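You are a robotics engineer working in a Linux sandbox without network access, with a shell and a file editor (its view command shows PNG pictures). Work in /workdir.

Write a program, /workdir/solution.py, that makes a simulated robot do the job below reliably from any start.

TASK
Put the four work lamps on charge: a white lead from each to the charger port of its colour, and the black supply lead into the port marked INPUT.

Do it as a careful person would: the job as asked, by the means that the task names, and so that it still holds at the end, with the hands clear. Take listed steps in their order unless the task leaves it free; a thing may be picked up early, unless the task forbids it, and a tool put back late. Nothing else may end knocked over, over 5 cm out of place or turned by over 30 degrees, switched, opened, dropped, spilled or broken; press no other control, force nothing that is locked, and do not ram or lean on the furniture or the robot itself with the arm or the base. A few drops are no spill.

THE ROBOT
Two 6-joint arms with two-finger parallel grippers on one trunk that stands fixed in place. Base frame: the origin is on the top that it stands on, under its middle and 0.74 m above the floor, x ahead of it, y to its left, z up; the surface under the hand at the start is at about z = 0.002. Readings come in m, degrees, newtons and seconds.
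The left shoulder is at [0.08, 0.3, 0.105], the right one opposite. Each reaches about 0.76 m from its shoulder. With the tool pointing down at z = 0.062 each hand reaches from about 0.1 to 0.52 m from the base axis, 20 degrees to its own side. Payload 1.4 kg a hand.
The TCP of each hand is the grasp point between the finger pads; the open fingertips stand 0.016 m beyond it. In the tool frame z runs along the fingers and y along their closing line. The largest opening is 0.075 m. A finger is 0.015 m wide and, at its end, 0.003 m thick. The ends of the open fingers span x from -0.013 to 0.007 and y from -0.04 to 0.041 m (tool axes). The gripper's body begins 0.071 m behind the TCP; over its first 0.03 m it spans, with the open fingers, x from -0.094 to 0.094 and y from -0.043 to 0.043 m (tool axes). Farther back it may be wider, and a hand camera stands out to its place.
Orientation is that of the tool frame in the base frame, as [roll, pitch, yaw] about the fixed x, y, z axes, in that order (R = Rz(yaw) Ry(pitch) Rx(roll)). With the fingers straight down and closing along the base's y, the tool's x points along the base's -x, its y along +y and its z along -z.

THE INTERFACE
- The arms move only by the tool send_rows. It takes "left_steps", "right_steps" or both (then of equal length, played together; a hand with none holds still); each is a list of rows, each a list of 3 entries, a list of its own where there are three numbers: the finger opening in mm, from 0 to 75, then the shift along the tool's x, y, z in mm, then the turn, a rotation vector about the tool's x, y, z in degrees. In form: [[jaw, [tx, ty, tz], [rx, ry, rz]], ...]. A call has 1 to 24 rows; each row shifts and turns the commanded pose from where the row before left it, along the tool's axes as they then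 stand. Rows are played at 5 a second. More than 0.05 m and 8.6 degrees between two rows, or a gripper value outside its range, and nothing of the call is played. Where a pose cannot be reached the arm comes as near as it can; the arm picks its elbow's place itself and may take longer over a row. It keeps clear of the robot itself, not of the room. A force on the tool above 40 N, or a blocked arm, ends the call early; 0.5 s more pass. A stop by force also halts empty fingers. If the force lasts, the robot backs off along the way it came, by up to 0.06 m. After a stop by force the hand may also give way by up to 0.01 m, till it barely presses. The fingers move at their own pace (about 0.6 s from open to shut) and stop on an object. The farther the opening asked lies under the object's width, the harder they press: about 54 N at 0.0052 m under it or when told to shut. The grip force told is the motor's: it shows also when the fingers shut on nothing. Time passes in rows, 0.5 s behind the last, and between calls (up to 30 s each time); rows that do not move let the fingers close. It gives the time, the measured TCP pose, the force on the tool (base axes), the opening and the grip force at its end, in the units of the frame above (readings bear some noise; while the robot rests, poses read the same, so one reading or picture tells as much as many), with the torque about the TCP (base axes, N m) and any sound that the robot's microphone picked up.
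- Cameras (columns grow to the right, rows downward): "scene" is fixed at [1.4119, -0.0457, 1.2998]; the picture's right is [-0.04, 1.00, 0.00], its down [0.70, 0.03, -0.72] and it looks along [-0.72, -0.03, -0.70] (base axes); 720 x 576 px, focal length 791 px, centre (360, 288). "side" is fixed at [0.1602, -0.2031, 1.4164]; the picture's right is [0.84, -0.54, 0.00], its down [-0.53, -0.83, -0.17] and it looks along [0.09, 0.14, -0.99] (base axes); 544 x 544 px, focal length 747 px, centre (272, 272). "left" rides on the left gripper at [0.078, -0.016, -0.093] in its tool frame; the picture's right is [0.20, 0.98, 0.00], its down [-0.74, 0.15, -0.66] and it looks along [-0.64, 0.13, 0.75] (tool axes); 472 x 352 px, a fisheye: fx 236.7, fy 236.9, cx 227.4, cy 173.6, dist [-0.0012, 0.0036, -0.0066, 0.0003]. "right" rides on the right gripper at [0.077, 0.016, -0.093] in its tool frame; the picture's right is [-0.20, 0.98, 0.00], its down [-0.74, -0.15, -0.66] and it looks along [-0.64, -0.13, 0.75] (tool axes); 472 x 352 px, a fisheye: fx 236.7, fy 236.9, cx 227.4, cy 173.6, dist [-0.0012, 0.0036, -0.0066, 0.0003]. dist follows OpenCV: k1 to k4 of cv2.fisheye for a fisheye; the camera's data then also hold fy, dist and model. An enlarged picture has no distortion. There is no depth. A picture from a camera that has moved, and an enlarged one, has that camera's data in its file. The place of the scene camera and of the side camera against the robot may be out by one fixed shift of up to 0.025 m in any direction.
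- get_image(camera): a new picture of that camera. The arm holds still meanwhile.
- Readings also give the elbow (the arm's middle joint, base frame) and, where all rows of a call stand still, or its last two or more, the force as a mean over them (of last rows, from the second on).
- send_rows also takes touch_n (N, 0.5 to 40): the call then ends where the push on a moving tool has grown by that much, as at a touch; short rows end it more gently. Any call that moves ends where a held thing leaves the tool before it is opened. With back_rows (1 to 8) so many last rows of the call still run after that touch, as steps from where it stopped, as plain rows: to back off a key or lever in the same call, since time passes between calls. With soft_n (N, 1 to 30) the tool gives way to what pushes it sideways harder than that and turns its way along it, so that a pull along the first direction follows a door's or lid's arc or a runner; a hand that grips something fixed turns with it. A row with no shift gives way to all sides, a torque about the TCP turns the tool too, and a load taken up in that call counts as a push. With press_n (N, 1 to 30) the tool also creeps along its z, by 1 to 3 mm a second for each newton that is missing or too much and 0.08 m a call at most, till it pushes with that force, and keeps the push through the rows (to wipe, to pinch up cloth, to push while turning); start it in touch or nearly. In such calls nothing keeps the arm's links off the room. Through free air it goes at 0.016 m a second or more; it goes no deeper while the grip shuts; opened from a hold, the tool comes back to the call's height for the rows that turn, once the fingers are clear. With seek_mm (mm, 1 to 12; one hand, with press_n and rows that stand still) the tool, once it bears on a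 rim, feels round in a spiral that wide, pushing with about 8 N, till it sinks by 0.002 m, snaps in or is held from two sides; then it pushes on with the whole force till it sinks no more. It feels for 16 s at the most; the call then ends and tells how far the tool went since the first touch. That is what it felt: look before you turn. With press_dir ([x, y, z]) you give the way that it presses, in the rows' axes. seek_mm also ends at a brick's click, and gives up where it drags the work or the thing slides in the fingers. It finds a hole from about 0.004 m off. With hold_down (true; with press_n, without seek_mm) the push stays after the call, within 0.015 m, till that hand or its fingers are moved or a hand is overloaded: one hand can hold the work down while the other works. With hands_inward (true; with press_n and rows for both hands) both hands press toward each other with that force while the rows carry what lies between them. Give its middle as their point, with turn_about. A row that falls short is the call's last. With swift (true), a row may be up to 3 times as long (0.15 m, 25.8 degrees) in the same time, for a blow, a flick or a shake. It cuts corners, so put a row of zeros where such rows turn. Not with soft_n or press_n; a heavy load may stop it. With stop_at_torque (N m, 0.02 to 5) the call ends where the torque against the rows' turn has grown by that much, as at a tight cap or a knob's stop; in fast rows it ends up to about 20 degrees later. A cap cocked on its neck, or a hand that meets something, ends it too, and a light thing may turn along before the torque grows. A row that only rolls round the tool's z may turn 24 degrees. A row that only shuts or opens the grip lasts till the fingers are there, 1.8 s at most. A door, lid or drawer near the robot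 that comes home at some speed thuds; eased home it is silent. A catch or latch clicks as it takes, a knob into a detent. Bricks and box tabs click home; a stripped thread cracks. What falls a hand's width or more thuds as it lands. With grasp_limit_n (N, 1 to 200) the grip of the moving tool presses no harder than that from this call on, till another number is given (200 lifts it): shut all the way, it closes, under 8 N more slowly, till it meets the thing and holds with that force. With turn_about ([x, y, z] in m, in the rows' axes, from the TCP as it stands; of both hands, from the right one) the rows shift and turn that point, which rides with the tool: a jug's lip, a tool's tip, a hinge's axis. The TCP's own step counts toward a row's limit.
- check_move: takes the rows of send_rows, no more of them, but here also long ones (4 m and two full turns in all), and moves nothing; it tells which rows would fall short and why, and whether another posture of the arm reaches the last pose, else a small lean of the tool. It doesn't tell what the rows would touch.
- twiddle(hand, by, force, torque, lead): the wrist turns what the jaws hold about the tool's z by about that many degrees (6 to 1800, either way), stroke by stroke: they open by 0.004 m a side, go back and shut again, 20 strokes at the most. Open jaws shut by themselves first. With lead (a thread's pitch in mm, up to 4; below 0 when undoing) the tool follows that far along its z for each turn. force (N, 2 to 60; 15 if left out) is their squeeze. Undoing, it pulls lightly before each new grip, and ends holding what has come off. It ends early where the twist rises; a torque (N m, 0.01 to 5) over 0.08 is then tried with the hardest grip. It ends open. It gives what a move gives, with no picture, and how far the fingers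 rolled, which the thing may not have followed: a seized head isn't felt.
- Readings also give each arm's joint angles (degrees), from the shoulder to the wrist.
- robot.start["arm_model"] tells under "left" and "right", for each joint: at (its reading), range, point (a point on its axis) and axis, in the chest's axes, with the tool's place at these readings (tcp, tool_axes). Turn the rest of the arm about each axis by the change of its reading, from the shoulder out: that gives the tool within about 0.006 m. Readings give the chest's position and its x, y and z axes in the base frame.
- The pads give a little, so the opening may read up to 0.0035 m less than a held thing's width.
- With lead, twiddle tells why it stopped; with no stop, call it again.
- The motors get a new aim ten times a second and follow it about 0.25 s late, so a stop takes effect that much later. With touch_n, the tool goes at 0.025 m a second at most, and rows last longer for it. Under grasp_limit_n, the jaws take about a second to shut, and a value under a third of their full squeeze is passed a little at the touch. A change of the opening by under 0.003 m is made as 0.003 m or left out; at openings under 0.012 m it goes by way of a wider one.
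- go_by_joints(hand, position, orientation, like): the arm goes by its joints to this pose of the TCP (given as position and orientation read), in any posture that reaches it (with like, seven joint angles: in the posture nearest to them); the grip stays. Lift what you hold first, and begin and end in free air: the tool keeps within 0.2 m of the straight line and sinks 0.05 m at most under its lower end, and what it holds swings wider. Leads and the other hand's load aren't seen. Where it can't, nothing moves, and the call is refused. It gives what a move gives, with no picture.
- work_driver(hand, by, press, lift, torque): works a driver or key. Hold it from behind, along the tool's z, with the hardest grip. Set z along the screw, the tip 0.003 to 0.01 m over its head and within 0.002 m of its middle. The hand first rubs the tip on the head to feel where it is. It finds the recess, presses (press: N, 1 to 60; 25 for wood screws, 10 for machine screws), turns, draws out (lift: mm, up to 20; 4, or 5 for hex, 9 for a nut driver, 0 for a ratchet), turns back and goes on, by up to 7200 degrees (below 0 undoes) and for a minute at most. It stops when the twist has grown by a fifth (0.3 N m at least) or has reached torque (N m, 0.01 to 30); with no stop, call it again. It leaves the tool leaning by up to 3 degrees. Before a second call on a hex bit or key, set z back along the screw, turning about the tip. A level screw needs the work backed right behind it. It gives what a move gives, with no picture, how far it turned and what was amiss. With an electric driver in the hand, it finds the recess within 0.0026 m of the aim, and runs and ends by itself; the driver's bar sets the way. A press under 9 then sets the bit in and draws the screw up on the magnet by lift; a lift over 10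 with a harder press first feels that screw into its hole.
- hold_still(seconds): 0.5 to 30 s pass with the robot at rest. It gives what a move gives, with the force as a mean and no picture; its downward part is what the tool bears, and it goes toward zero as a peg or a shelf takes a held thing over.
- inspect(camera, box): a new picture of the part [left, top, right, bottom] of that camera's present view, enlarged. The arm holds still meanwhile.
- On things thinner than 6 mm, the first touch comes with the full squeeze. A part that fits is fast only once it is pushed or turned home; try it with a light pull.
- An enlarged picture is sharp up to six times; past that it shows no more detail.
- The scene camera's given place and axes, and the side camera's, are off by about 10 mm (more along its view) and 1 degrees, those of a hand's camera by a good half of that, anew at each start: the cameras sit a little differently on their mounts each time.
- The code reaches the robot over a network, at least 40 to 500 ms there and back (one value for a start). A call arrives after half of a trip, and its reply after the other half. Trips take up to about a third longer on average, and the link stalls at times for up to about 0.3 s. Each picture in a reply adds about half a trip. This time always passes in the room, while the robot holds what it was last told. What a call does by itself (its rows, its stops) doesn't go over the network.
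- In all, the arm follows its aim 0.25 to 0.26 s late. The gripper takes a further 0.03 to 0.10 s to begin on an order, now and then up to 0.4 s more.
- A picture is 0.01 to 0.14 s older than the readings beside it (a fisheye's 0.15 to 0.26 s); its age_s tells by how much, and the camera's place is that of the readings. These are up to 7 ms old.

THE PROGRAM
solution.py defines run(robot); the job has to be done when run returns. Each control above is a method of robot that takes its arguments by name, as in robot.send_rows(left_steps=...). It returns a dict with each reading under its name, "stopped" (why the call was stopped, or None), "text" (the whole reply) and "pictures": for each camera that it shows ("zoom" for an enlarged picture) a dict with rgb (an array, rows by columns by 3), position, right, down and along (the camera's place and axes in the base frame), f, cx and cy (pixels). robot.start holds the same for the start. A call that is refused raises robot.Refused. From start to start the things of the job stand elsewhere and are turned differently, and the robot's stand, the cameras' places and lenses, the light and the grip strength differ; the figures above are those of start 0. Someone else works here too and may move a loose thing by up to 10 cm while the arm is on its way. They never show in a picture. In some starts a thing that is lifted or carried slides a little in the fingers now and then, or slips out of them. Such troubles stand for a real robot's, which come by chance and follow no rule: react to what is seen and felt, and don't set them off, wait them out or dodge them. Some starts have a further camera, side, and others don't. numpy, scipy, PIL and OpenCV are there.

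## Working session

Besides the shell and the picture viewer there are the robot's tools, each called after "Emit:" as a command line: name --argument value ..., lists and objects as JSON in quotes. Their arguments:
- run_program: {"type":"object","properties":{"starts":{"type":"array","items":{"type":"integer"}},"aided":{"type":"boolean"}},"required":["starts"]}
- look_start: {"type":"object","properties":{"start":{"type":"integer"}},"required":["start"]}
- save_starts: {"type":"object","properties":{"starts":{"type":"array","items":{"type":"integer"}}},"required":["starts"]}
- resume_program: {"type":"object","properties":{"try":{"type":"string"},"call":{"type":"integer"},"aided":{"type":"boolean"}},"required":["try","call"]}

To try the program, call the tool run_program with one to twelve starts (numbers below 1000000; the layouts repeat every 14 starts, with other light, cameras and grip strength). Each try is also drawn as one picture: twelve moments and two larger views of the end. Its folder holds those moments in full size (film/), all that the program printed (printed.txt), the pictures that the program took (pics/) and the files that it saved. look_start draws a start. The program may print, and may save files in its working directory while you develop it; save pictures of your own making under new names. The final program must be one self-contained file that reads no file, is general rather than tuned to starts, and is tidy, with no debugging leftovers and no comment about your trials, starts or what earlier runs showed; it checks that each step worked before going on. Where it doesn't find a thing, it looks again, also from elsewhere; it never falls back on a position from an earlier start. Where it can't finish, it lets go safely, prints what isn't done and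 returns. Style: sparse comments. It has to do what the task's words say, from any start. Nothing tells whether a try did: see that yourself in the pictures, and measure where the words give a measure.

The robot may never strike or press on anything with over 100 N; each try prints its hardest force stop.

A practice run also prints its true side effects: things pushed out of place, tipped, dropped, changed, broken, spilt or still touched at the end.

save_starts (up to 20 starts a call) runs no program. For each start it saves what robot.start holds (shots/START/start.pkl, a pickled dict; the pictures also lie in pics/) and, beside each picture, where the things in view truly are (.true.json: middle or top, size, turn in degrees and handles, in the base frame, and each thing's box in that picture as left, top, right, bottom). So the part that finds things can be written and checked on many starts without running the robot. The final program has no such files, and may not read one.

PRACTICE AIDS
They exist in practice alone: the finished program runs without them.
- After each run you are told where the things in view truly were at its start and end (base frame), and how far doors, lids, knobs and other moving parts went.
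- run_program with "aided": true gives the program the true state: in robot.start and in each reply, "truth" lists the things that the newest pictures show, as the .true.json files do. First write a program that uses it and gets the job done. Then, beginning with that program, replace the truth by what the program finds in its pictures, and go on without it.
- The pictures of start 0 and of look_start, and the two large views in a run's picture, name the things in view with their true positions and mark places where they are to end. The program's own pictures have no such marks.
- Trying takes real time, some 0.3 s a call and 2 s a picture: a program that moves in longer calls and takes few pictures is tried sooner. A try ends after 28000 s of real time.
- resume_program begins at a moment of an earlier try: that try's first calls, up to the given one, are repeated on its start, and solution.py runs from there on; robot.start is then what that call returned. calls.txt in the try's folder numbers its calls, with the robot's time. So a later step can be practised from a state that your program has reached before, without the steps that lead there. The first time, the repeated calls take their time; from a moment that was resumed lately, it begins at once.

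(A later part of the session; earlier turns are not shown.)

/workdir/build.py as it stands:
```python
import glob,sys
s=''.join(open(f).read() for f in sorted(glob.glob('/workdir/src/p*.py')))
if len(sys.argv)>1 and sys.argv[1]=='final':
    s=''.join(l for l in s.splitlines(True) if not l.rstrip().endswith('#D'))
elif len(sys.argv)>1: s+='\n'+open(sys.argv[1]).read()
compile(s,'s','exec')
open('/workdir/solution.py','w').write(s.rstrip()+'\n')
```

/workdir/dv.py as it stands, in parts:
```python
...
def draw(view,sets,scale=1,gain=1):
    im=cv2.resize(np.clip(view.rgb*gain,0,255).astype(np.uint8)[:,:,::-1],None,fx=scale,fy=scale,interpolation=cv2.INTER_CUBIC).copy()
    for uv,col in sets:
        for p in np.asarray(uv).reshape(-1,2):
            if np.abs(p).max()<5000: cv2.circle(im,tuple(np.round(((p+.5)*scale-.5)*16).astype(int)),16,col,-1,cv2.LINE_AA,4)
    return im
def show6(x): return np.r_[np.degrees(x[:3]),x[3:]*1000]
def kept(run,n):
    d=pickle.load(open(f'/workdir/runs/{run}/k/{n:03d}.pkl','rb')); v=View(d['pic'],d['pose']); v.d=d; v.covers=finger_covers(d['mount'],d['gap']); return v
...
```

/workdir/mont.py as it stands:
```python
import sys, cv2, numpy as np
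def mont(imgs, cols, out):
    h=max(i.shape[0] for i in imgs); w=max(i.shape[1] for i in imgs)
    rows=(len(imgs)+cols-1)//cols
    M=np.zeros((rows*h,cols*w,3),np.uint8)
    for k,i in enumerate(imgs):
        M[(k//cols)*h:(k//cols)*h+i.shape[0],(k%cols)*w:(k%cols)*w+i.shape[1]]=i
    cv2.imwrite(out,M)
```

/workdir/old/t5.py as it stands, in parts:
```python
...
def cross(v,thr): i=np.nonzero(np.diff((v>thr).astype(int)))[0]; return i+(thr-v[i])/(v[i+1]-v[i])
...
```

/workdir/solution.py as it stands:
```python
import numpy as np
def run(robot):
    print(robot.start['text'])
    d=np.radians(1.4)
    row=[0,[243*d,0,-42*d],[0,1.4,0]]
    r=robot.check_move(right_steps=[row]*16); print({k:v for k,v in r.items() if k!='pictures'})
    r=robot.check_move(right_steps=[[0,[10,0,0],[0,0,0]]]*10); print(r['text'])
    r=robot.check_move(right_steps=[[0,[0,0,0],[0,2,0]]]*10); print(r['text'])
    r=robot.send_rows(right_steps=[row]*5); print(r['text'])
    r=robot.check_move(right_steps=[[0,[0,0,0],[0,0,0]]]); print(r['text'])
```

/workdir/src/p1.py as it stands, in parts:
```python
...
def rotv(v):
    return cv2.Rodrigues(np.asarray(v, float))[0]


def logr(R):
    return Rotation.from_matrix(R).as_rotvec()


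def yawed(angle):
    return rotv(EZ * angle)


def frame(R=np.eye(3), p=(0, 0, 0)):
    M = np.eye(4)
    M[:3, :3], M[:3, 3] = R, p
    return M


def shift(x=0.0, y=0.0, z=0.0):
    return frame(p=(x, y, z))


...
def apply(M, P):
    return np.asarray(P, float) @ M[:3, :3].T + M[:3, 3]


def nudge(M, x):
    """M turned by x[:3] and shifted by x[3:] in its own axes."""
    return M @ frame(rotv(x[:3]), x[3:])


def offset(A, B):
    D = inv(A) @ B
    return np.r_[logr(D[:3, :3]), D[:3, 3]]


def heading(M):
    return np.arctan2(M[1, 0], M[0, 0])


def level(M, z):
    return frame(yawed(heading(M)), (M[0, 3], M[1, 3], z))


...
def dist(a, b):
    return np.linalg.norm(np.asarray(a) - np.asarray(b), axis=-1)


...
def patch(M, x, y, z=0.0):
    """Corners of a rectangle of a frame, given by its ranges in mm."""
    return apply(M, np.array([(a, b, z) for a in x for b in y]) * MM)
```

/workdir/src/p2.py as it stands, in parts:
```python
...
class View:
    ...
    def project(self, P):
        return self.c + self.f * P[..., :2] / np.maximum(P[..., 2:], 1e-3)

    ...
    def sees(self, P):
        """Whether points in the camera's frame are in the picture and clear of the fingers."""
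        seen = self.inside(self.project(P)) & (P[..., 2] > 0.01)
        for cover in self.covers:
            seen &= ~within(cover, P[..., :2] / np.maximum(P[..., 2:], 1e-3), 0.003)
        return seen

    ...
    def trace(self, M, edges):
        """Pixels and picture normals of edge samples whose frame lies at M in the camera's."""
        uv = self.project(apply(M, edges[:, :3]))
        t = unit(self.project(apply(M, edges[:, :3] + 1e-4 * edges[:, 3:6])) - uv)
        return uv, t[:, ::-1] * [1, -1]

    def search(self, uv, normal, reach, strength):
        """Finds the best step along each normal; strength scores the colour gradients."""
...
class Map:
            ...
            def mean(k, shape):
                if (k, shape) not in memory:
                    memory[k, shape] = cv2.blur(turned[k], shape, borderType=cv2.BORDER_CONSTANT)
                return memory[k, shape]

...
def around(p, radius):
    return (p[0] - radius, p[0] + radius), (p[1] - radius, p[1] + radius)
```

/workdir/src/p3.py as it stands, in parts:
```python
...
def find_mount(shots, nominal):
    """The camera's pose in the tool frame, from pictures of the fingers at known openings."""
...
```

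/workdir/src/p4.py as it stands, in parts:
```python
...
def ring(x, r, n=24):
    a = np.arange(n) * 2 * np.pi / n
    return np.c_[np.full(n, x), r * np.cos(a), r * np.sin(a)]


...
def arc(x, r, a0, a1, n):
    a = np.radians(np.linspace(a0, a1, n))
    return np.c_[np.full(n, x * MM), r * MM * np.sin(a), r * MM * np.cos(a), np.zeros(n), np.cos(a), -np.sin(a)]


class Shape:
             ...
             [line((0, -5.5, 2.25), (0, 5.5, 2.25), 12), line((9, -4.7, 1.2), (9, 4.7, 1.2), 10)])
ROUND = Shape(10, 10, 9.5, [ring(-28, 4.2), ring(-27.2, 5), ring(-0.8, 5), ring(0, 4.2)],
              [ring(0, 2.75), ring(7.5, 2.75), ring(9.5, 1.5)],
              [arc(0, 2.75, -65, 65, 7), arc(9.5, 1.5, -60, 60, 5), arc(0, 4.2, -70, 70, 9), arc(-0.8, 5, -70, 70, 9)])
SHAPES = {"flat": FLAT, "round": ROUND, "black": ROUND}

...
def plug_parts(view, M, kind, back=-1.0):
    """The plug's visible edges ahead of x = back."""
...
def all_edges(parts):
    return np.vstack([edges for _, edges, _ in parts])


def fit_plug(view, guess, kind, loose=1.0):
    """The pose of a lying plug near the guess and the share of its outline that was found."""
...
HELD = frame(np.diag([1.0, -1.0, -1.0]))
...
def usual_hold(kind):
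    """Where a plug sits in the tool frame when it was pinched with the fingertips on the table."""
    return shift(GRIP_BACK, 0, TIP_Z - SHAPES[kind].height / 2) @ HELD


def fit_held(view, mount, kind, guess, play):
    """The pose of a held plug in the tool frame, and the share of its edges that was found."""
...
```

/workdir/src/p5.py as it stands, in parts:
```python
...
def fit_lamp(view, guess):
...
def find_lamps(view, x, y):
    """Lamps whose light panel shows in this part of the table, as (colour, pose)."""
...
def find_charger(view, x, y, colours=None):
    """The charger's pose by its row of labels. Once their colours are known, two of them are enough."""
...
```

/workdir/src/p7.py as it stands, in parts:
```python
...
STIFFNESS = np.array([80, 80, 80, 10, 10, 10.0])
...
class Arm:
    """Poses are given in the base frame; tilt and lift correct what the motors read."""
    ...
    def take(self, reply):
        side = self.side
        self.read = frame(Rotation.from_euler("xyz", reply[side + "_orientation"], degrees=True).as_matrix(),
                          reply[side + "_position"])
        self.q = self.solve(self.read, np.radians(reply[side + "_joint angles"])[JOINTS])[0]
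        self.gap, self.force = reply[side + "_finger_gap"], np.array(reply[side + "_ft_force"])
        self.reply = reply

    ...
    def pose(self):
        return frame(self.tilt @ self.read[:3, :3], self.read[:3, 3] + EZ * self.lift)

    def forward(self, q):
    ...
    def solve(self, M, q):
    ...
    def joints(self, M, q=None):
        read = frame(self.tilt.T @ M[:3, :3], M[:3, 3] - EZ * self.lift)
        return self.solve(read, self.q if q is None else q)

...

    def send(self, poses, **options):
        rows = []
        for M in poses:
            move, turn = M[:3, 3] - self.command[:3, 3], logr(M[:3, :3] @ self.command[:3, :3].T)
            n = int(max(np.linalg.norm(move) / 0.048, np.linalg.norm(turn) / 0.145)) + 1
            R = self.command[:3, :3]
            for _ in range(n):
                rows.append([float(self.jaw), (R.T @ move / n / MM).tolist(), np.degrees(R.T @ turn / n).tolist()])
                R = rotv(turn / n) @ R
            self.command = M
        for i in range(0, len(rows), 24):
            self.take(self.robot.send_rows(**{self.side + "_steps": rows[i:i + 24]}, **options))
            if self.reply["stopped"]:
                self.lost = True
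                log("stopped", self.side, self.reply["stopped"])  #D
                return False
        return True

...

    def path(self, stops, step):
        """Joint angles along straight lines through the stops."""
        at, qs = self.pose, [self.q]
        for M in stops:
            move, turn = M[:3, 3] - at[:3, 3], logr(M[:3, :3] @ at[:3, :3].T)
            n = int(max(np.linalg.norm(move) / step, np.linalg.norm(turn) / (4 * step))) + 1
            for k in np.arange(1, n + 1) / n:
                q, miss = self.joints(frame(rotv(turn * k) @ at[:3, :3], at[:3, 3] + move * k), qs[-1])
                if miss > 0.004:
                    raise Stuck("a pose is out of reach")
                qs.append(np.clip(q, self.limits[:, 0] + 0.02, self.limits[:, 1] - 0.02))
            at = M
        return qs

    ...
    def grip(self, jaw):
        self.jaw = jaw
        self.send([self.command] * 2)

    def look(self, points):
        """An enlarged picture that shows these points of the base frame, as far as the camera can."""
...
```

View /workdir/v/a.png

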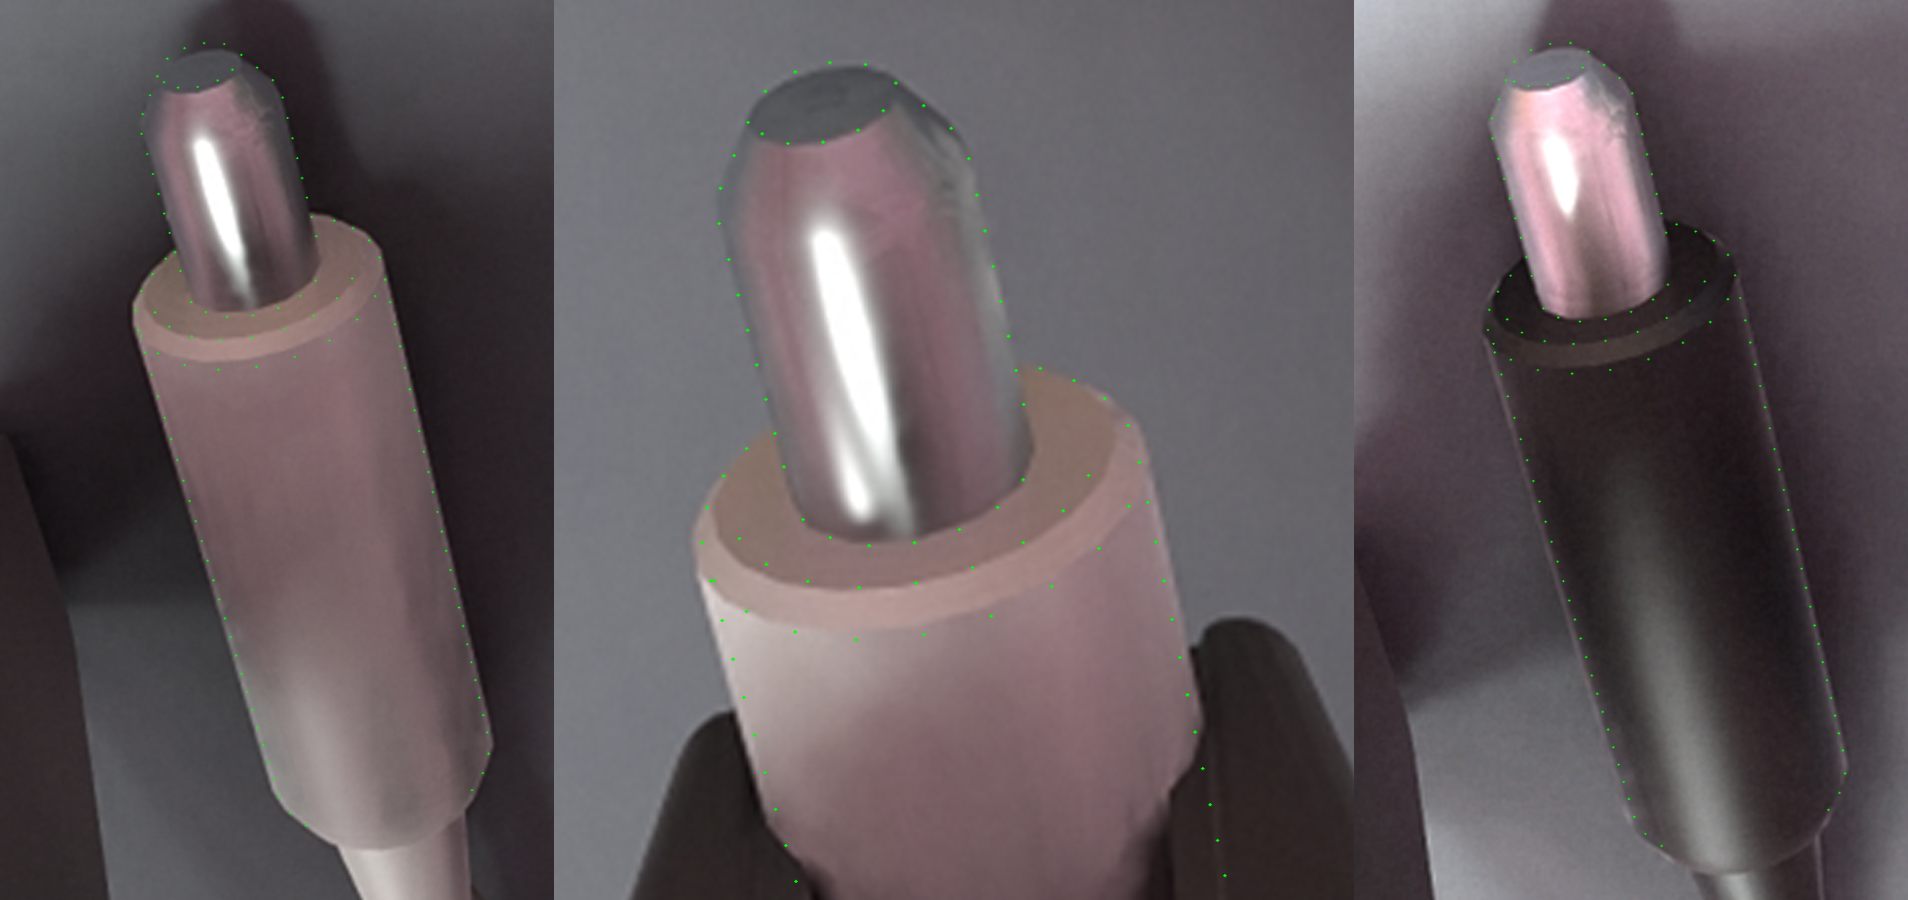

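```bash
cd /workdir && cat > t22.py <<'E'
from dv import *
import dv
from scipy.optimize import least_squares
from scipy.spatial import cKDTree
def mk(p):
    L,cone,rt,rp,cx,cr,bl,tx,tr=p
    return Shape(10,10,L,[ring(-bl,tr,48),ring(-bl+tx,5,48),ring(-cx,5,48),ring(0,cr,48)],[ring(0,rp,48),ring(L-cone,rp,48),ring(L,rt,48)],
      [arc(0,rp,-65,65,13),arc(L,rt,-70,70,11),arc(0,cr,-70,70,17),arc(-cx,5,-70,70,17)])
p=np.array([9.5,2,1.5,2.75,.6,4.3,28,1.5,4.0])
S=[]
for run,n in [('013_start2',n) for n in(19,20,3,4,18,2)]:
    v=kept(run,n); mount=v.d['mount']; tool=v.pose@inv(mount)
    dv.SHAPES['round']=mk(p)
    H=shift(14*MM if n>10 else 19*MM,0,11*MM)@HELD; held=n in(20,4)
    if held: H,s=fit_held(v,mount,'round',H,0.003); M=inv(mount)@H
    else:
        P=max([fit_plug(v,shift(z=-.035*(n in(2,18)))@tool@shift(x,y)@H,'round',3) for x in(-.006,0,.006) for y in(-.008,-.004,0,.004,.008)],key=lambda f:f[1])[0]; M=inv(v.pose)@P
    S.append([v,M,mount,held]); print(n,show6(offset(np.eye(4),mount@M@HELD)))
for it,(reach,sp) in enumerate([(4,.08),(4,.04),(3,.02),(3,.01),(3,.005),(2,.005),(2,.005)]):
    dv.SHAPES['round']=mk(p); F=[]
    def parts(v,M,held): return plug_parts(v,M,'round',-3*MM if held else -1)
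    for v,M,mount,held in S:
        fs=[]
        for _,e,st in parts(v,M,held):
            e=e[v.sees(apply(M,e[:,:3]))]; uv,nn=v.trace(M,e); f,w=v.search(uv,nn,reach,st); fs.append((f[w>2.5],nn[w>2.5]))
        F.append(fs)
    def res(x):
        dv.SHAPES['round']=mk(x[:9]); r=[(x[:9]-p)*.3]
        for i,(v,M,mount,held) in enumerate(S):
            M=nudge(M,x[9+6*i:15+6*i]*[.01,.01,.01,MM,MM,MM])
            for (f,nn),(_,e,_) in zip(F[i],parts(v,M,held)):
                uv,n2=v.trace(M,e); k=cKDTree(np.c_[uv,5*n2]).query(np.c_[f,5*nn])[1]
                d=((f-uv[k])*n2[k]).sum(1); r.append(d/np.sqrt(1+(d/.7)**2)**.75)
            o=offset(np.eye(4),mount@M@HELD); r.append([o[0]/.005,o[1]/sp*4])
        return np.concatenate(r)
    x=np.r_[p,np.zeros(6*len(S))]
    for k in range(3):
        r=res(x); J=np.array([(res(x+d)-res(x-d))/.1 for d in np.eye(len(x))*.05]).T; x=x-np.linalg.solve(J.T@J+.5*np.eye(len(x)),J.T@r)
    p=x[:9]
    for i,s in enumerate(S): s[1]=nudge(s[1],x[9+6*i:15+6*i]*[.01,.01,.01,MM,MM,MM])
    print(p,(res(x)**2).mean(),len(r),[round(np.degrees(offset(np.eye(4),s[2]@s[1]@HELD)[1]),1) for s in S])
ims=[]
for v,M,mount,held in S:
    print(show6(offset(np.eye(4),mount@M@HELD)))
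    e=all_edges(plug_parts(v,M,'round')); uv=v.project(apply(M,e[:,:3])); c=uv.mean(0)
    im=draw(v,[(uv,(0,255,0))],4,1.2); y0=int(max(0,uv[:,1].min()*4-60)); x0=int(c[0]*4-400)
    ims.append(im[y0:y0+1300,x0:x0+800][:900] if held else cv2.resize(im[y0:y0+1300,x0:x0+800],(554,900)))
cv2.imwrite('v/a.png',np.hstack([np.pad(i,((0,900-len(i)),(0,0),(0,0))) for i in ims[:3]]))
E
time python t22.py
```

```text
19 [ 0.24  2.95  0.2  14.64 -2.67  9.03]
20 [-0.01  4.84  0.22 13.38 -0.15 12.15]
3 [ 0.05  2.99  0.13 16.97 -1.94 12.41]
4 [-0.06  5.31 -0.01 18.24 -0.1  11.96]
18 [ 0.07  1.43  0.2  16.22  1.66 48.28]
2 [-0.21  3.02  0.46 13.52 -1.27 48.27]
[ 9.1   1.71  1.6   2.74  0.74  4.55 27.5   1.61  4.41] 0.4807954619636223 766 [np.float64(1.6), np.float64(1.5), np.float64(1.6), np.float64(1.8), np.float64(0.1), np.float64(0.8)]
[ 8.99  1.65  1.63  2.72  0.76  4.58 27.14  1.73  4.36] 0.25270515962821216 775 [np.float64(0.3), np.float64(0.4), np.float64(0.6), np.float64(0.6), np.float64(-0.1), np.float64(-0.1)]
[ 8.93  1.61  1.63  2.71  0.75  4.57 26.92  1.61  4.32] 0.1973322583909565 768 [np.float64(0.1), np.float64(0.1), np.float64(0.1), np.float64(0.2), np.float64(-0.1), np.float64(-0.0)]
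[ 8.85  1.59  1.62  2.7   0.72  4.55 26.92  1.77  4.17] 0.19474478116463567 765 [np.float64(0.0), np.float64(0.0), np.float64(0.0), np.float64(0.0), np.float64(-0.0), np.float64(0.0)]
[ 8.8   1.57  1.61  2.68  0.7   4.52 26.93  1.91  4.07] 0.16470695393857443 760 [np.float64(0.0), np.float64(0.0), np.float64(0.0), np.float64(0.0), np.float64(-0.0), np.float64(0.0)]
[ 8.76  1.59  1.61  2.67  0.68  4.5  26.83  1.97  4.07] 0.1457967660655117 744 [np.float64(0.0), np.float64(0.0), np.float64(0.0), np.float64(0.0), np.float64(-0.0), np.float64(0.0)]
[ 8.73  1.6   1.6   2.67  0.67  4.49 26.84  2.03  4.02] 0.1212013210015839 738 [np.float64(0.0), np.float64(0.0), np.float64(0.0), np.float64(0.0), np.float64(-0.0), np.float64(0.0)]
[ 0.01  0.01 -0.23 15.66 -2.42  7.29]
[ 0.    0.01 -0.16 16.03  0.44  7.23]
[-0.    0.    0.26 19.36 -1.36  7.92]
[-0.    0.01 -0.14 20.71  0.45  6.88]
[ 0.08 -0.01  0.05 19.19  2.18 41.15]
[-0.01  0.    0.29 14.22 -1.09 46.46]
real	0m29.752s
user	0m31.335s
sys	0m0.987s
```

View /workdir/v/a.png

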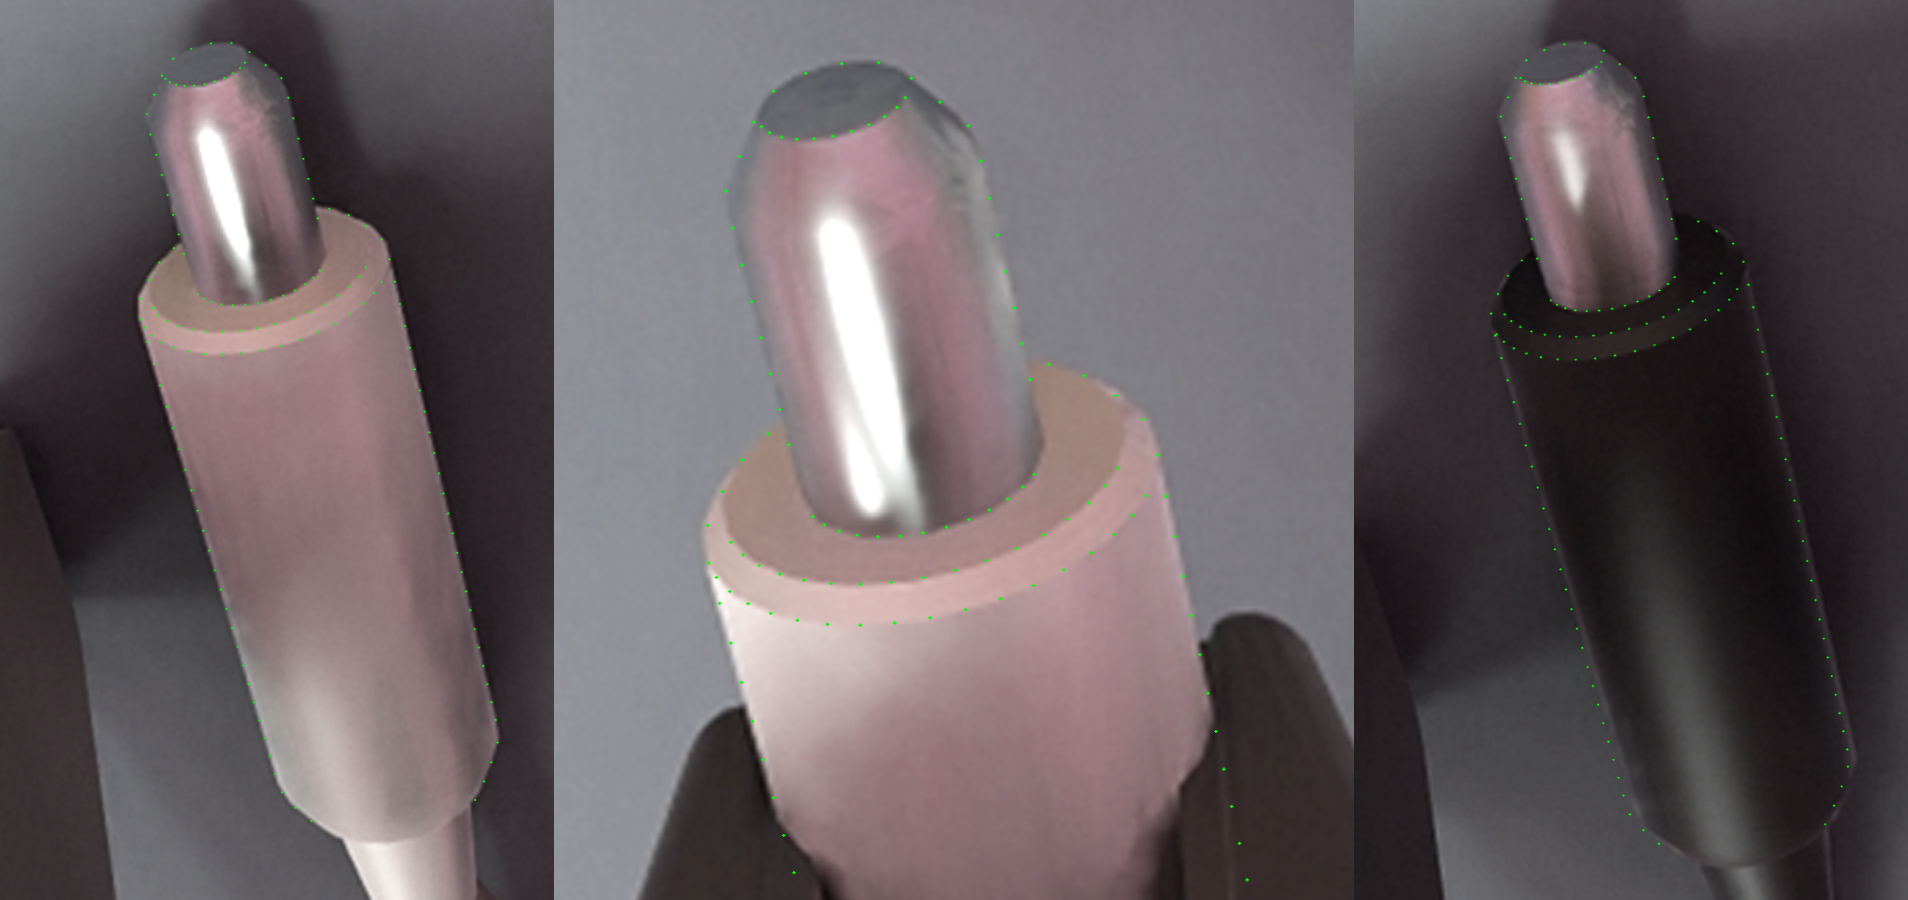

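```bash
cd /workdir && for r in 010 011 012; do echo $r; ls runs/${r}_start2/k | wc -l; grep -v "^   " runs/${r}_start2/log.txt | cut -c1-150 | head -20; done; cat e1.py | head -40
```

```text
010
3
011
3
012
23
  13.5 down [-0.3  -0.2   0.03 -0.93  1.12 -4.15] [1.1 0.7 4.6]
  13.5 pre [ 0.18  3.79  0.36 17.82 -1.72 11.53] 0.967
  15.1 gap 0.0084 [-1.   -0.5   0.13 -2.26  3.4  -3.85]
  16.7 held black [ 0.    5.95  0.23 20.01  0.12  9.17] 0.679 tip [29.45  0.16  8.18]
  18.8 rel [  0.64   1.68   0.05 -29.61   1.7   -0.33] site [ 206.39 -114.4    56.73]
  20.7 rel [  0.03   0.22  -0.32 -16.71   0.26   0.79] site [ 206.42 -114.49   56.32]
  20.7 held black [-0.01  7.34  0.26 19.68  0.08  9.9 ] 0.62 tip [29.1   0.12  8.69]
  22.6 rel [ -0.19   0.16   0.02 -10.49  -0.63   0.24] site [ 206.41 -114.43   56.47]
  24.3 rel [ 0.03 -0.17  0.08 -2.28  0.    0.2 ]
  25.6 push 4 cam [ 0.09  0.86  0.04  1.14 -0.04 -0.3 ] read [ 1.4  -0.27 -0.4 ] F [5.2 2.7 0.2] dq [ 0.41 -0.96  0.72 -0.24  0.02  0.59] tau [-0.41 -
  27.0 push 10 cam [-0.02  1.77 -0.3   2.78 -0.05 -0.31] read [ 4.05 -0.15 -0.22] F [ 6.6  2.1 -0.7] dq [ 0.72 -0.77  0.67  1.65 -1.52  0.66] tau [-0.
  28.4 push 16 cam [-0.14  3.01 -0.35  3.34 -0.05 -0.33] read [ 5.11  0.06 -0.48] F [7.7 0.8 0.3] dq [ 0.96 -0.7   0.71  2.37 -2.25  0.98] tau [-1.2  
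  29.7 push 22 cam [-0.05  4.14 -0.46  3.74 -0.05 -0.41] read [ 5.97  0.33 -0.58] F [8.4 1.4 0.4] dq [ 1.26 -0.77  0.89  2.92 -3.02  1.25] tau [-1.19 
  31.0 push 28 cam [ 0.06  5.58 -0.63  3.75 -0.06 -0.49] read [ 6.37  0.41 -0.6 ] F [9.9 1.2 0.6] dq [ 1.42 -0.79  1.07  3.54 -4.09  1.42] tau [-1.5  
  32.4 push 34 cam [ 0.01  7.05 -0.78  3.72 -0.08 -0.58] read [ 6.61  0.53 -0.87] F [11.7  0.5  0.5] dq [ 1.66 -0.64  1.    4.42 -5.12  1.61] tau [-1.
  33.8 push 40 cam [ 0.27  8.27 -0.93  3.65 -0.09 -0.64] read [ 6.79  0.51 -1.03] F [11.3 -1.  -0.2] dq [ 1.9  -0.8   1.22  5.02 -6.16  1.87] tau [-2.
  35.6 relaxed [ 0.27  8.3  -0.93  3.63 -0.09 -0.65] [-0.1 -0.9  0.5]
  41.3 plug [ 331.74 -217.33    6.99] [-2.32  3.53  0.03] -158 0.944
  46.9 down [ 0.    0.1  -0.3   1.66  0.85  0.09] [-2.7 -2.1  2.8]
  46.9 pre [-0.23  4.69  0.65 16.   -0.79  8.85] 0.873
def run(robot):
    for side,s in(('left',1),('right',-1)):
        a=Arm(robot,side)
        a.move(frame(DOWN,(0.33,s*0.2,0.08)))
        shots=[]
        for jaw in(66,20):
            a.grip(jaw); shots.append((a.look([140,100,320,215]),a.gap))
        a.mount,q=find_mount(shots,a.nominal); log(side,offset(a.nominal,a.mount)*[57,57,57,1e3,1e3,1e3],q)
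        a.grip(75)
        ys=(0.22,0.03) if s>0 else (-0.18,-0.38)
        for x,y,z in((0.33,ys[1],0.12),(0.21,ys[1],0.16),(0.21,ys[0],0.16),(0.33,ys[0],0.12)):
            M=frame(DOWN,(x,y,z)); log(x,y,z,a.reaches(M))
            a.move(M); a.look()
            if x<0.3: a.look([0,0,472,352])
        a.grip(15)
        for y in((0.095,-0.05) if s>0 else (-0.18,-0.115,-0.26)):
            a.move(frame(DOWN,(0.29,y,0.09)),frame(DOWN,(0.275,y,0.045)))
            a.look([110,0,400,60] if abs(y+0.115)>0.08 else [20,0,452,200])
            a.move(frame(DOWN,(0.29,y,0.09)))
        a.move(frame(DOWN,(0.3,s*0.45,0.12)))
```

```bash
cd /workdir && python - <<'E'
import re
s=open('src/p4.py').read()
old=s[s.index('ROUND = Shape('):s.index('SHAPES = {')]
new='''ROUND = Shape(10.3, 10.3, 9, [ring(-27.7, 4.15), ring(-25.6, 5.15), ring(-0.7, 5.15), ring(0, 4.62)],
              [ring(0, 2.75), ring(7.35, 2.75), ring(9, 1.65)],
              [arc(0, 2.75, -65, 65, 9), arc(9, 1.65, -70, 70, 7), arc(0, 4.62, -70, 70, 11), arc(-0.7, 5.15, -70, 70, 11)])
'''
s=s.replace(old,new)
open('src/p4.py','w').write(s)

s=open('src/p7.py').read()
old=s[s.index('    def send(self'):s.index('    def path(self')]
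new='''    def rows(self, poses):
        rows, at = [], self.command
        for M in poses:
            move, turn = M[:3, 3] - at[:3, 3], logr(M[:3, :3] @ at[:3, :3].T)
            n = int(max(np.linalg.norm(move) / 0.048, np.linalg.norm(turn) / 0.145)) + 1
            R = at[:3, :3]
            for _ in range(n):
                rows.append([float(self.jaw), (R.T @ move / n / MM).tolist(), np.degrees(R.T @ turn / n).tolist()])
                R = rotv(turn / n) @ R
            at = M
        return rows

    def allows(self, qs):
        """Whether the arm's own checks let these commands through."""
        rows = self.rows([self.forward(q)[0] for q in qs])
        text = self.robot.check_move(**{self.side + "_steps": rows[:24]})["text"]
        if "fall short" in text: log("short", text)  #D
        return "fall short" not in text

    def send(self, poses, **options):
        rows, self.command = self.rows(poses), poses[-1]
        for i in range(0, len(rows), 24):
            self.take(self.robot.send_rows(**{self.side + "_steps": rows[i:i + 24]}, **options))
            if "heard" in self.reply: log("heard", self.reply["heard"])  #D
            if self.reply["stopped"] or "out of reach" in self.reply["text"]:
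                self.lost = True
                log("stopped", self.side, self.reply["stopped"], [k + str(v) for k, v in self.reply.items() if "reach" in k])  #D
                return False
        return True

    def drive(self, qs, **options):
        return self.send([self.forward(q)[0] for q in qs], **options)

    def leaning(self, M, force, point):
        """The command under which the soft joints rest at a pose while a point of it pushes with this force."""
        q = self.joints(M)[0]
        J = self.forward(q)[1]
        torque = J.T @ np.r_[force, np.cross(point - M[:3, 3], force)]
        return q + (self.rising + self.falling) / 2 + torque / STIFFNESS

'''
s=s.replace(old,new)
open('src/p7.py','w').write(s)
E
cat > e3.py <<'E'
def S6(x): return np.r_[np.degrees(x[:3]),x[3:]/MM]
COL=['red','green','yellow','blue']
def calib(a,s):
    a.move(frame(DOWN,(0.33,s*0.2,0.08))); shots=[]
    for jaw in(66,20):
        a.grip(jaw); shots.append((a.look(patch(a.pose,(-25,18),(-48,48),10)),a.gap))
    a.mount,q=find_mount(shots,a.nominal); log('mount',S6(offset(a.nominal,a.mount)),q)
def trim(a,M,yaw=False):
    R=level(M,0)[:3,:3]@M[:3,:3].T
    if yaw: R=M[:3,:3].T
    tcp=a.pose[:3,3]; z=(R@(M[:3,3]-tcp)+tcp)[2]
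    a.tilt=R@a.tilt; a.lift+=TOP_Z-z
    log('trim',np.degrees(logr(a.tilt)),a.lift/MM)
def pick(a,kind,mid,yaw):
    plug=frame(yawed(np.radians(yaw)+np.pi),(*mid,TABLE_Z+SHAPES[kind].height/2))@shift(14*MM)
    a.jaw=44
    a.move(frame(a.pose[:3,:3],(*a.pose[:2,3],0.085)),shift(z=0.07)@plug@inv(usual_hold(kind)),shift(z=0.035)@plug@inv(usual_hold(kind)))
    v=a.look(patch(plug,(-55,28),(-30,30)))
    P=max([fit_plug(v,plug@shift(x,y),kind) for x in(-.006,0,.006) for y in(-.008,-.004,0,.004,.008)],key=lambda p:p[1])
    plug,share=fit_plug(v,P[0],kind,2.0); log('plug',plug[:3,3]/MM,np.degrees(logr(plug[:3,:3]@yawed(-heading(plug)))),np.degrees(heading(plug)),share)
    plug=level(plug,TABLE_Z+SHAPES[kind].height/2); g=plug@inv(usual_hold(kind))
    a.jaw=SHAPES[kind].width/MM+16; a.move(shift(z=0.014)@g)
    v=a.look(patch(plug,(-38,16),(-15,15)))
    plug,share=fit_plug(v,plug,kind,2.0); log('pre',S6(offset(np.eye(4),inv(a.pose)@plug@HELD)),plug[2,3]/MM,share)
    g=level(plug,plug[2,3])@inv(usual_hold(kind))
    a.move(shift(z=0.005)@g,shift(z=-0.004)@g,free=False,step=0.01)
    v=a.look(patch(plug,(-38,16),(-15,15)))
    p2,share=fit_plug(v,plug,kind,3.0); log('down',S6(offset(np.eye(4),inv(a.pose)@p2@HELD)),share,a.force)
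    a.grip(0); log('gap',a.gap,S6(offset(g,a.pose)))
    a.move(shift(z=0.05)@g)
    return held(a,kind,usual_hold(kind))
def held(a,kind,guess):
    v=a.look(patch(a.pose@usual_hold(kind),(-20,18),(-14,14)))
    H,share=fit_held(v,a.mount,kind,guess,0.003); log('heldfree',kind,S6(offset(np.eye(4),H@HELD)),share,'tip',apply(H,(SHAPES[kind].reach,0,0))/MM)
    tip=apply(H,(SHAPES[kind].reach,0,0)); cam=a.mount[:3,3]
    z=np.clip(tip[2],usual_hold(kind)[2,3]-1*MM,usual_hold(kind)[2,3]-0*MM); tip=cam+(tip-cam)*(z-cam[2])/(tip[2]-cam[2])
    return shift(*tip)@HELD@shift(-SHAPES[kind].reach)
def site(a,what,guess):
    if what=='lamp':
        v=a.look(patch(guess,(-34,34),(-44,44))); M=fit_lamp(v,guess)
        if M is None: L=find_lamps(v,*around(guess[:3,3],0.07)); M=min(L,key=lambda l:dist(l[1][:3,3],guess[:3,3]))[1]
        return M,M@LAMP_PORT
    v=a.look(patch(guess,(-14,14),(max(-84,what-84),min(84,what+84)))); M,_=find_charger(v,(guess[0,3]-.05,guess[0,3]+.05),(guess[1,3]-.1,guess[1,3]+.1),COL)
    return M,M@shift(y=what*MM)@CHARGER_PORT
def rel(a,port,H,kind): return S6(offset(port,a.pose@H@shift(SHAPES[kind].reach)))
def square(a,guess):
    a.jaw=56
    a.move(frame(a.pose[:3,:3],(*a.pose[:2,3],0.09)),frame(DOWN,(guess[0,3]+0.07,guess[1,3],0.09)))
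    M,_=site(a,'lamp',guess); face=apply(M,(35*MM,0,0)); log('lamp',M[:3,3]/MM,np.degrees(heading(M)))
    R=DOWN@rotv(EY*0.14); x0=face[0]+0.022+abs(np.sin(heading(M)))*0.032
    at=lambda x,z=0.033: frame(R,(x,face[1],z))
    a.move(at(x0,0.08),at(x0)); a.move(at(0.219+0.008-0.022),step=0.006,free=False)
    M,_=site(a,'lamp',level(shift(0.184,face[1]),TOP_Z)); log('pushed',M[:3,3]/MM,np.degrees(heading(M)),a.pose[:3,3]/MM,np.degrees(logr(a.pose[:3,:3]@DOWN)),a.force)
    a.move(at(0.245),at(0.255,0.085),free=False,step=0.02)
    M,_=site(a,'lamp',M); log('left',M[:3,3]/MM,np.degrees(heading(M)))
    return M
def insert(a,kind,H,what,guess):
    port=guess@(LAMP_PORT if what=='lamp' else shift(y=what*MM)@CHARGER_PORT); L=SHAPES[kind].reach
    def at(d,y=0,z=0): return port@shift(d*MM-L,y*MM,z*MM)@inv(H)
    a.move(shift(z=0.035)@at(-35),at(-28))
    for d in(-14,-7,-2):
        guess,port=site(a,what,guess); log('rel',rel(a,port,H,kind),'site',guess[:3,3]/MM,np.degrees(logr(guess[:3,:3])))
        if d==-14: H=held(a,kind,H)
        a.move(at(d),step=0.006)
    guess,port=site(a,what,guess); c=rel(a,port,H,kind); log('rel',c)
    a.move(at(7),step=0.004,free=False)
    guess,port=site(a,what,guess); c=rel(a,port,H,kind); log('in',c)
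    for F in(3,5,7,9,11,13,15,17,19,22,25,28):
        M=at(c[3]+1,*(c[4:] if c[3]>1.2 else (0,0)))
        cmd=a.leaning(M,F*port[:3,0],(M@H)[:3,3])
        if F>10 and not a.allows([cmd]): break
        a.drive([cmd]*3)
        guess,port=site(a,what,guess); c=rel(a,port,H,kind)
        log('push',F,'cam',c,'F',a.force,'site',guess[:3,3]/MM)
        if a.lost or 'heard' in a.reply or c[3]>8.3: break
    a.drive([a.q+(a.rising+a.falling)/2]*2)
    guess,port=site(a,what,guess); log('relaxed',rel(a,port,H,kind),a.force)
    a.grip(SHAPES[kind].width/MM+8); a.move(shift(z=0.03)@a.pose,shift(0.075,0,0.05)@a.pose); a.look(patch(port,(-45,25),(-50,50)))
def run(robot):
    T=robot.start['truth']; a=Arm(robot,'right'); calib(a,-1); ARMS['right']=a
    log([(t['name'],t['centre']) for t in T])
    def things(n): return sorted([t for t in T if t['name']==n],key=lambda t:t['centre'][1])
    def grab(t,kind): return pick(a,kind,t['centre'][:2],t['yaw']-90)
    ch=frame(p=(0.2066,-0.115,TOP_Z))
    a.move(frame(DOWN,(0.29,-0.115,0.09))); M,_=site(a,0,ch); trim(a,M,True)
    P=a.pose.copy(); P[:3,3]+=(0.01,-0.01,0.0); Pr=a.forward(a.joints(P)[0]+(a.rising+a.falling)/2)[0]
    a.take(robot.go_by_joints(hand='right',position=Pr[:3,3].tolist(),orientation=Rotation.from_matrix(Pr[:3,:3]).as_euler('xyz',degrees=True).tolist())); a.command=Pr
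    log('gbj',S6(offset(P,a.pose)),a.reply['text'][-200:])
    insert(a,'black',grab(things('black round plug')[0],'black'),0,ch)
    insert(a,'flat',grab(things('white flat plug')[1],'flat'),32,ch)
    lamp=square(a,frame(p=(0.205,-0.375,TOP_Z)))
    insert(a,'round',grab(things('white round plug')[0],'round'),'lamp',lamp)
    a.move(frame(DOWN,(0.33,-0.4,0.1)))
E
python build.py e3.py
```

```text
(no output)
```

Emit:
run_program --starts '[2,1,3]' --aided true

```text
start 2: the program ran to its end; ended at 128 s after 142 calls; force stops 0; side effects: none; picture: runs/015_start2/film.png
truly, at the start (base frame, m): white lead middle [0.391, -0.332, 0.004]; white flat plug middle [0.283, -0.324, 0.007], turned 100.0 degrees; white round plug middle [0.292, -0.377, 0.007], turned 100.0 degrees; white lead middle [0.434, -0.149, 0.004]; white flat plug middle [0.326, -0.164, 0.007], turned 112.0 degrees; white round plug middle [0.346, -0.214, 0.007], turned 112.0 degrees; white lead middle [0.455, 0.071, 0.004]; white flat plug middle [0.351, 0.04, 0.007], turned 92.0 degrees; white round plug middle [0.348, 0.094, 0.007], turned 92.0 degrees; white lead middle [0.382, 0.21, 0.004]; white flat plug middle [0.273, 0.203, 0.007], turned 79.0 degrees; white round plug middle [0.283, 0.256, 0.007], turned 79.0 degrees; black supply lead middle [0.348, -0.025, 0.004]; black round plug middle [0.295, -0.095, 0.007], turned 96.0 degrees; lantern deck middle [0.382, 0.468, 0.028], turned 82.0 degrees; led board middle [0.211, 0.382, 0.043], turned 90.0 degrees
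truly, at the end (base frame, m): white lead middle [0.361, -0.349, 0.009]; white flat plug middle [0.283, -0.324, 0.007], turned 100.0 degrees; white round plug middle [0.233, -0.377, 0.028], turned 90.0 degrees; white lead middle [0.381, -0.109, 0.01]; white flat plug middle [0.234, -0.083, 0.028], turned 90.0 degrees; white round plug middle [0.345, -0.214, 0.007], turned 117.0 degrees; white lead middle [0.455, 0.071, 0.004]; white flat plug middle [0.351, 0.04, 0.007], turned 92.0 degrees; white round plug middle [0.348, 0.094, 0.007], turned 92.0 degrees; white lead middle [0.382, 0.21, 0.004]; white flat plug middle [0.273, 0.203, 0.007], turned 79.0 degrees; white round plug middle [0.283, 0.256, 0.007], turned 79.0 degrees; black supply lead middle [0.321, -0.046, 0.008]; black round plug middle [0.233, -0.115, 0.028], turned 90.0 degrees; red work lamp middle [0.185, -0.377, 0.028], turned 90.0 degrees; lantern deck middle [0.382, 0.468, 0.028], turned 82.0 degrees

start 1: the program crashed; ended at 155 s after 144 calls; force stops 0; side effects: charge lead1 round is still touched; picture: runs/015_start1/film.png
truly, at the start (base frame, m): white lead middle [0.456, -0.355, 0.004]; white flat plug middle [0.348, -0.374, 0.007], turned 115.0 degrees; white round plug middle [0.37, -0.423, 0.007], turned 115.0 degrees; white lead middle [0.411, -0.257, 0.004]; white flat plug middle [0.303, -0.268, 0.007], turned 110.0 degrees; white round plug middle [0.321, -0.319, 0.007], turned 110.0 degrees; white lead middle [0.502, 0.06, 0.001]; white flat plug middle [0.395, 0.037, 0.007], turned 88.0 degrees; white round plug middle [0.397, 0.091, 0.007], turned 88.0 degrees; white lead middle [0.395, 0.246, 0.004]; white flat plug middle [0.3, 0.193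, 0.007], turned 105.0 degrees; white round plug middle [0.286, 0.245, 0.007], turned 105.0 degrees; black supply lead middle [0.353, -0.036, 0.004]; black round plug middle [0.321, -0.144, 0.007], turned 91.0 degrees; lantern deck middle [0.382, 0.468, 0.028], turned 82.0 degrees; yellow work lamp middle [0.208, -0.271, 0.028], turned 95.0 degrees
truly, at the end (base frame, m): white lead middle [0.448, -0.396, 0.019]; white flat plug middle [0.346, -0.375, 0.007], turned 107.0 degrees; white round plug middle [0.346, -0.416, 0.047], turned 87.0 degrees; white lead middle [0.361, -0.167, 0.009]; white flat plug middle [0.234, -0.083, 0.028], turned 90.0 degrees; white round plug middle [0.319, -0.316, 0.007], turned 140.0 degrees; white lead middle [0.502, 0.06, 0.001]; white flat plug middle [0.395, 0.037, 0.007], turned 88.0 degrees; white round plug middle [0.397, 0.091, 0.007], turned 88.0 degrees; white lead middle [0.395, 0.246, 0.004]; white flat plug middle [0.3, 0.193, 0.007], turned 105.0 degrees; white round plug middle [0.286, 0.245, 0.007], turned 105.0 degrees; black supply lead middle [0.322, -0.034, 0.008]; black round plug middle [0.233, -0.115, 0.027], turned 90.0 degrees; red work lamp middle [0.298, -0.414, 0.035], turned 88.0 degrees; lantern deck middle [0.382, 0.468, 0.028], turned 82.0 degrees
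Traceback (most recent call last):
  File "solution.py", line 923, in run
    insert(a,'round',grab(things('white round plug')[0],'round'),'lamp',lamp)
    ~~~~~~^^^^^^^^^^^^^^^^^^^^^^^^^^^^^^^^^^^^^^^^^^^^^^^^^^^^^^^^^^^^^^^^^^^
  File "solution.py", line 908, in insert
    guess,port=site(a,what,guess); log('relaxed',rel(a,port,H,kind),a.force)
               ~~~~^^^^^^^^^^^^^^
  File "solution.py", line 872, in site
    if M is None: L=find_lamps(v,*around(guess[:3,3],0.07)); M=min(L,key=lambda l:dist(l[1][:3,3],guess[:3,3]))[1]
                                                               ~~~^^^^^^^^^^^^^^^^^^^^^^^^^^^^^^^^^^^^^^^^^^^^^
ValueError: min() iterable argument is empty

start 3: the program ran to its end; ended at 131 s after 140 calls; force stops 0; side effects: none; picture: runs/015_start3/film.png
truly, at the start (base frame, m): white lead middle [0.425, -0.378, 0.004]; white flat plug middle [0.316, -0.371, 0.007], turned 101.0 degrees; white round plug middle [0.326, -0.424, 0.007], turned 101.0 degrees; white lead middle [0.408, -0.273, 0.004]; white flat plug middle [0.3, -0.26, 0.007], turned 97.0 degrees; white round plug middle [0.306, -0.313, 0.007], turned 97.0 degrees; white lead middle [0.43, 0.058, 0.004]; white flat plug middle [0.321, 0.054, 0.007], turned 78.0 degrees; white round plug middle [0.332, 0.107, 0.007], turned 78.0 degrees; white lead middle [0.41, 0.198, 0.004]; white flat plug middle [0.3, 0.196, 0.007], turned 77.0 degrees; white round plug middle [0.313, 0.248, 0.007], turned 77.0 degrees; black supply lead middle [0.358, -0.017, 0.004]; black round plug middle [0.326, -0.086, 0.007], turned 91.0 degrees; lantern deck middle [0.382, 0.468, 0.028], turned 82.0 degrees; led board middle [0.211, 0.382, 0.043], turned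 90.0 degrees
truly, at the end (base frame, m): white lead middle [0.376, -0.376, 0.008]; white flat plug middle [0.315, -0.37, 0.007], turned 106.0 degrees; white round plug middle [0.238, -0.377, 0.026], turned 90.0 degrees; white lead middle [0.357, -0.167, 0.009]; white flat plug middle [0.234, -0.083, 0.028], turned 90.0 degrees; white round plug middle [0.304, -0.309, 0.007], turned 134.0 degrees; white lead middle [0.43, 0.058, 0.004]; white flat plug middle [0.321, 0.054, 0.007], turned 78.0 degrees; white round plug middle [0.332, 0.107, 0.007], turned 78.0 degrees; white lead middle [0.41, 0.198, 0.004]; white flat plug middle [0.3, 0.196, 0.007], turned 77.0 degrees; white round plug middle [0.313, 0.248, 0.007], turned 77.0 degrees; black supply lead middle [0.321, -0.046, 0.008]; black round plug middle [0.234, -0.115, 0.027], turned 90.0 degrees; red work lamp middle [0.185, -0.377, 0.028], turned 90.0 degrees; lantern deck middle [0.382, 0.468, 0.028], turned 82.0 degrees
```

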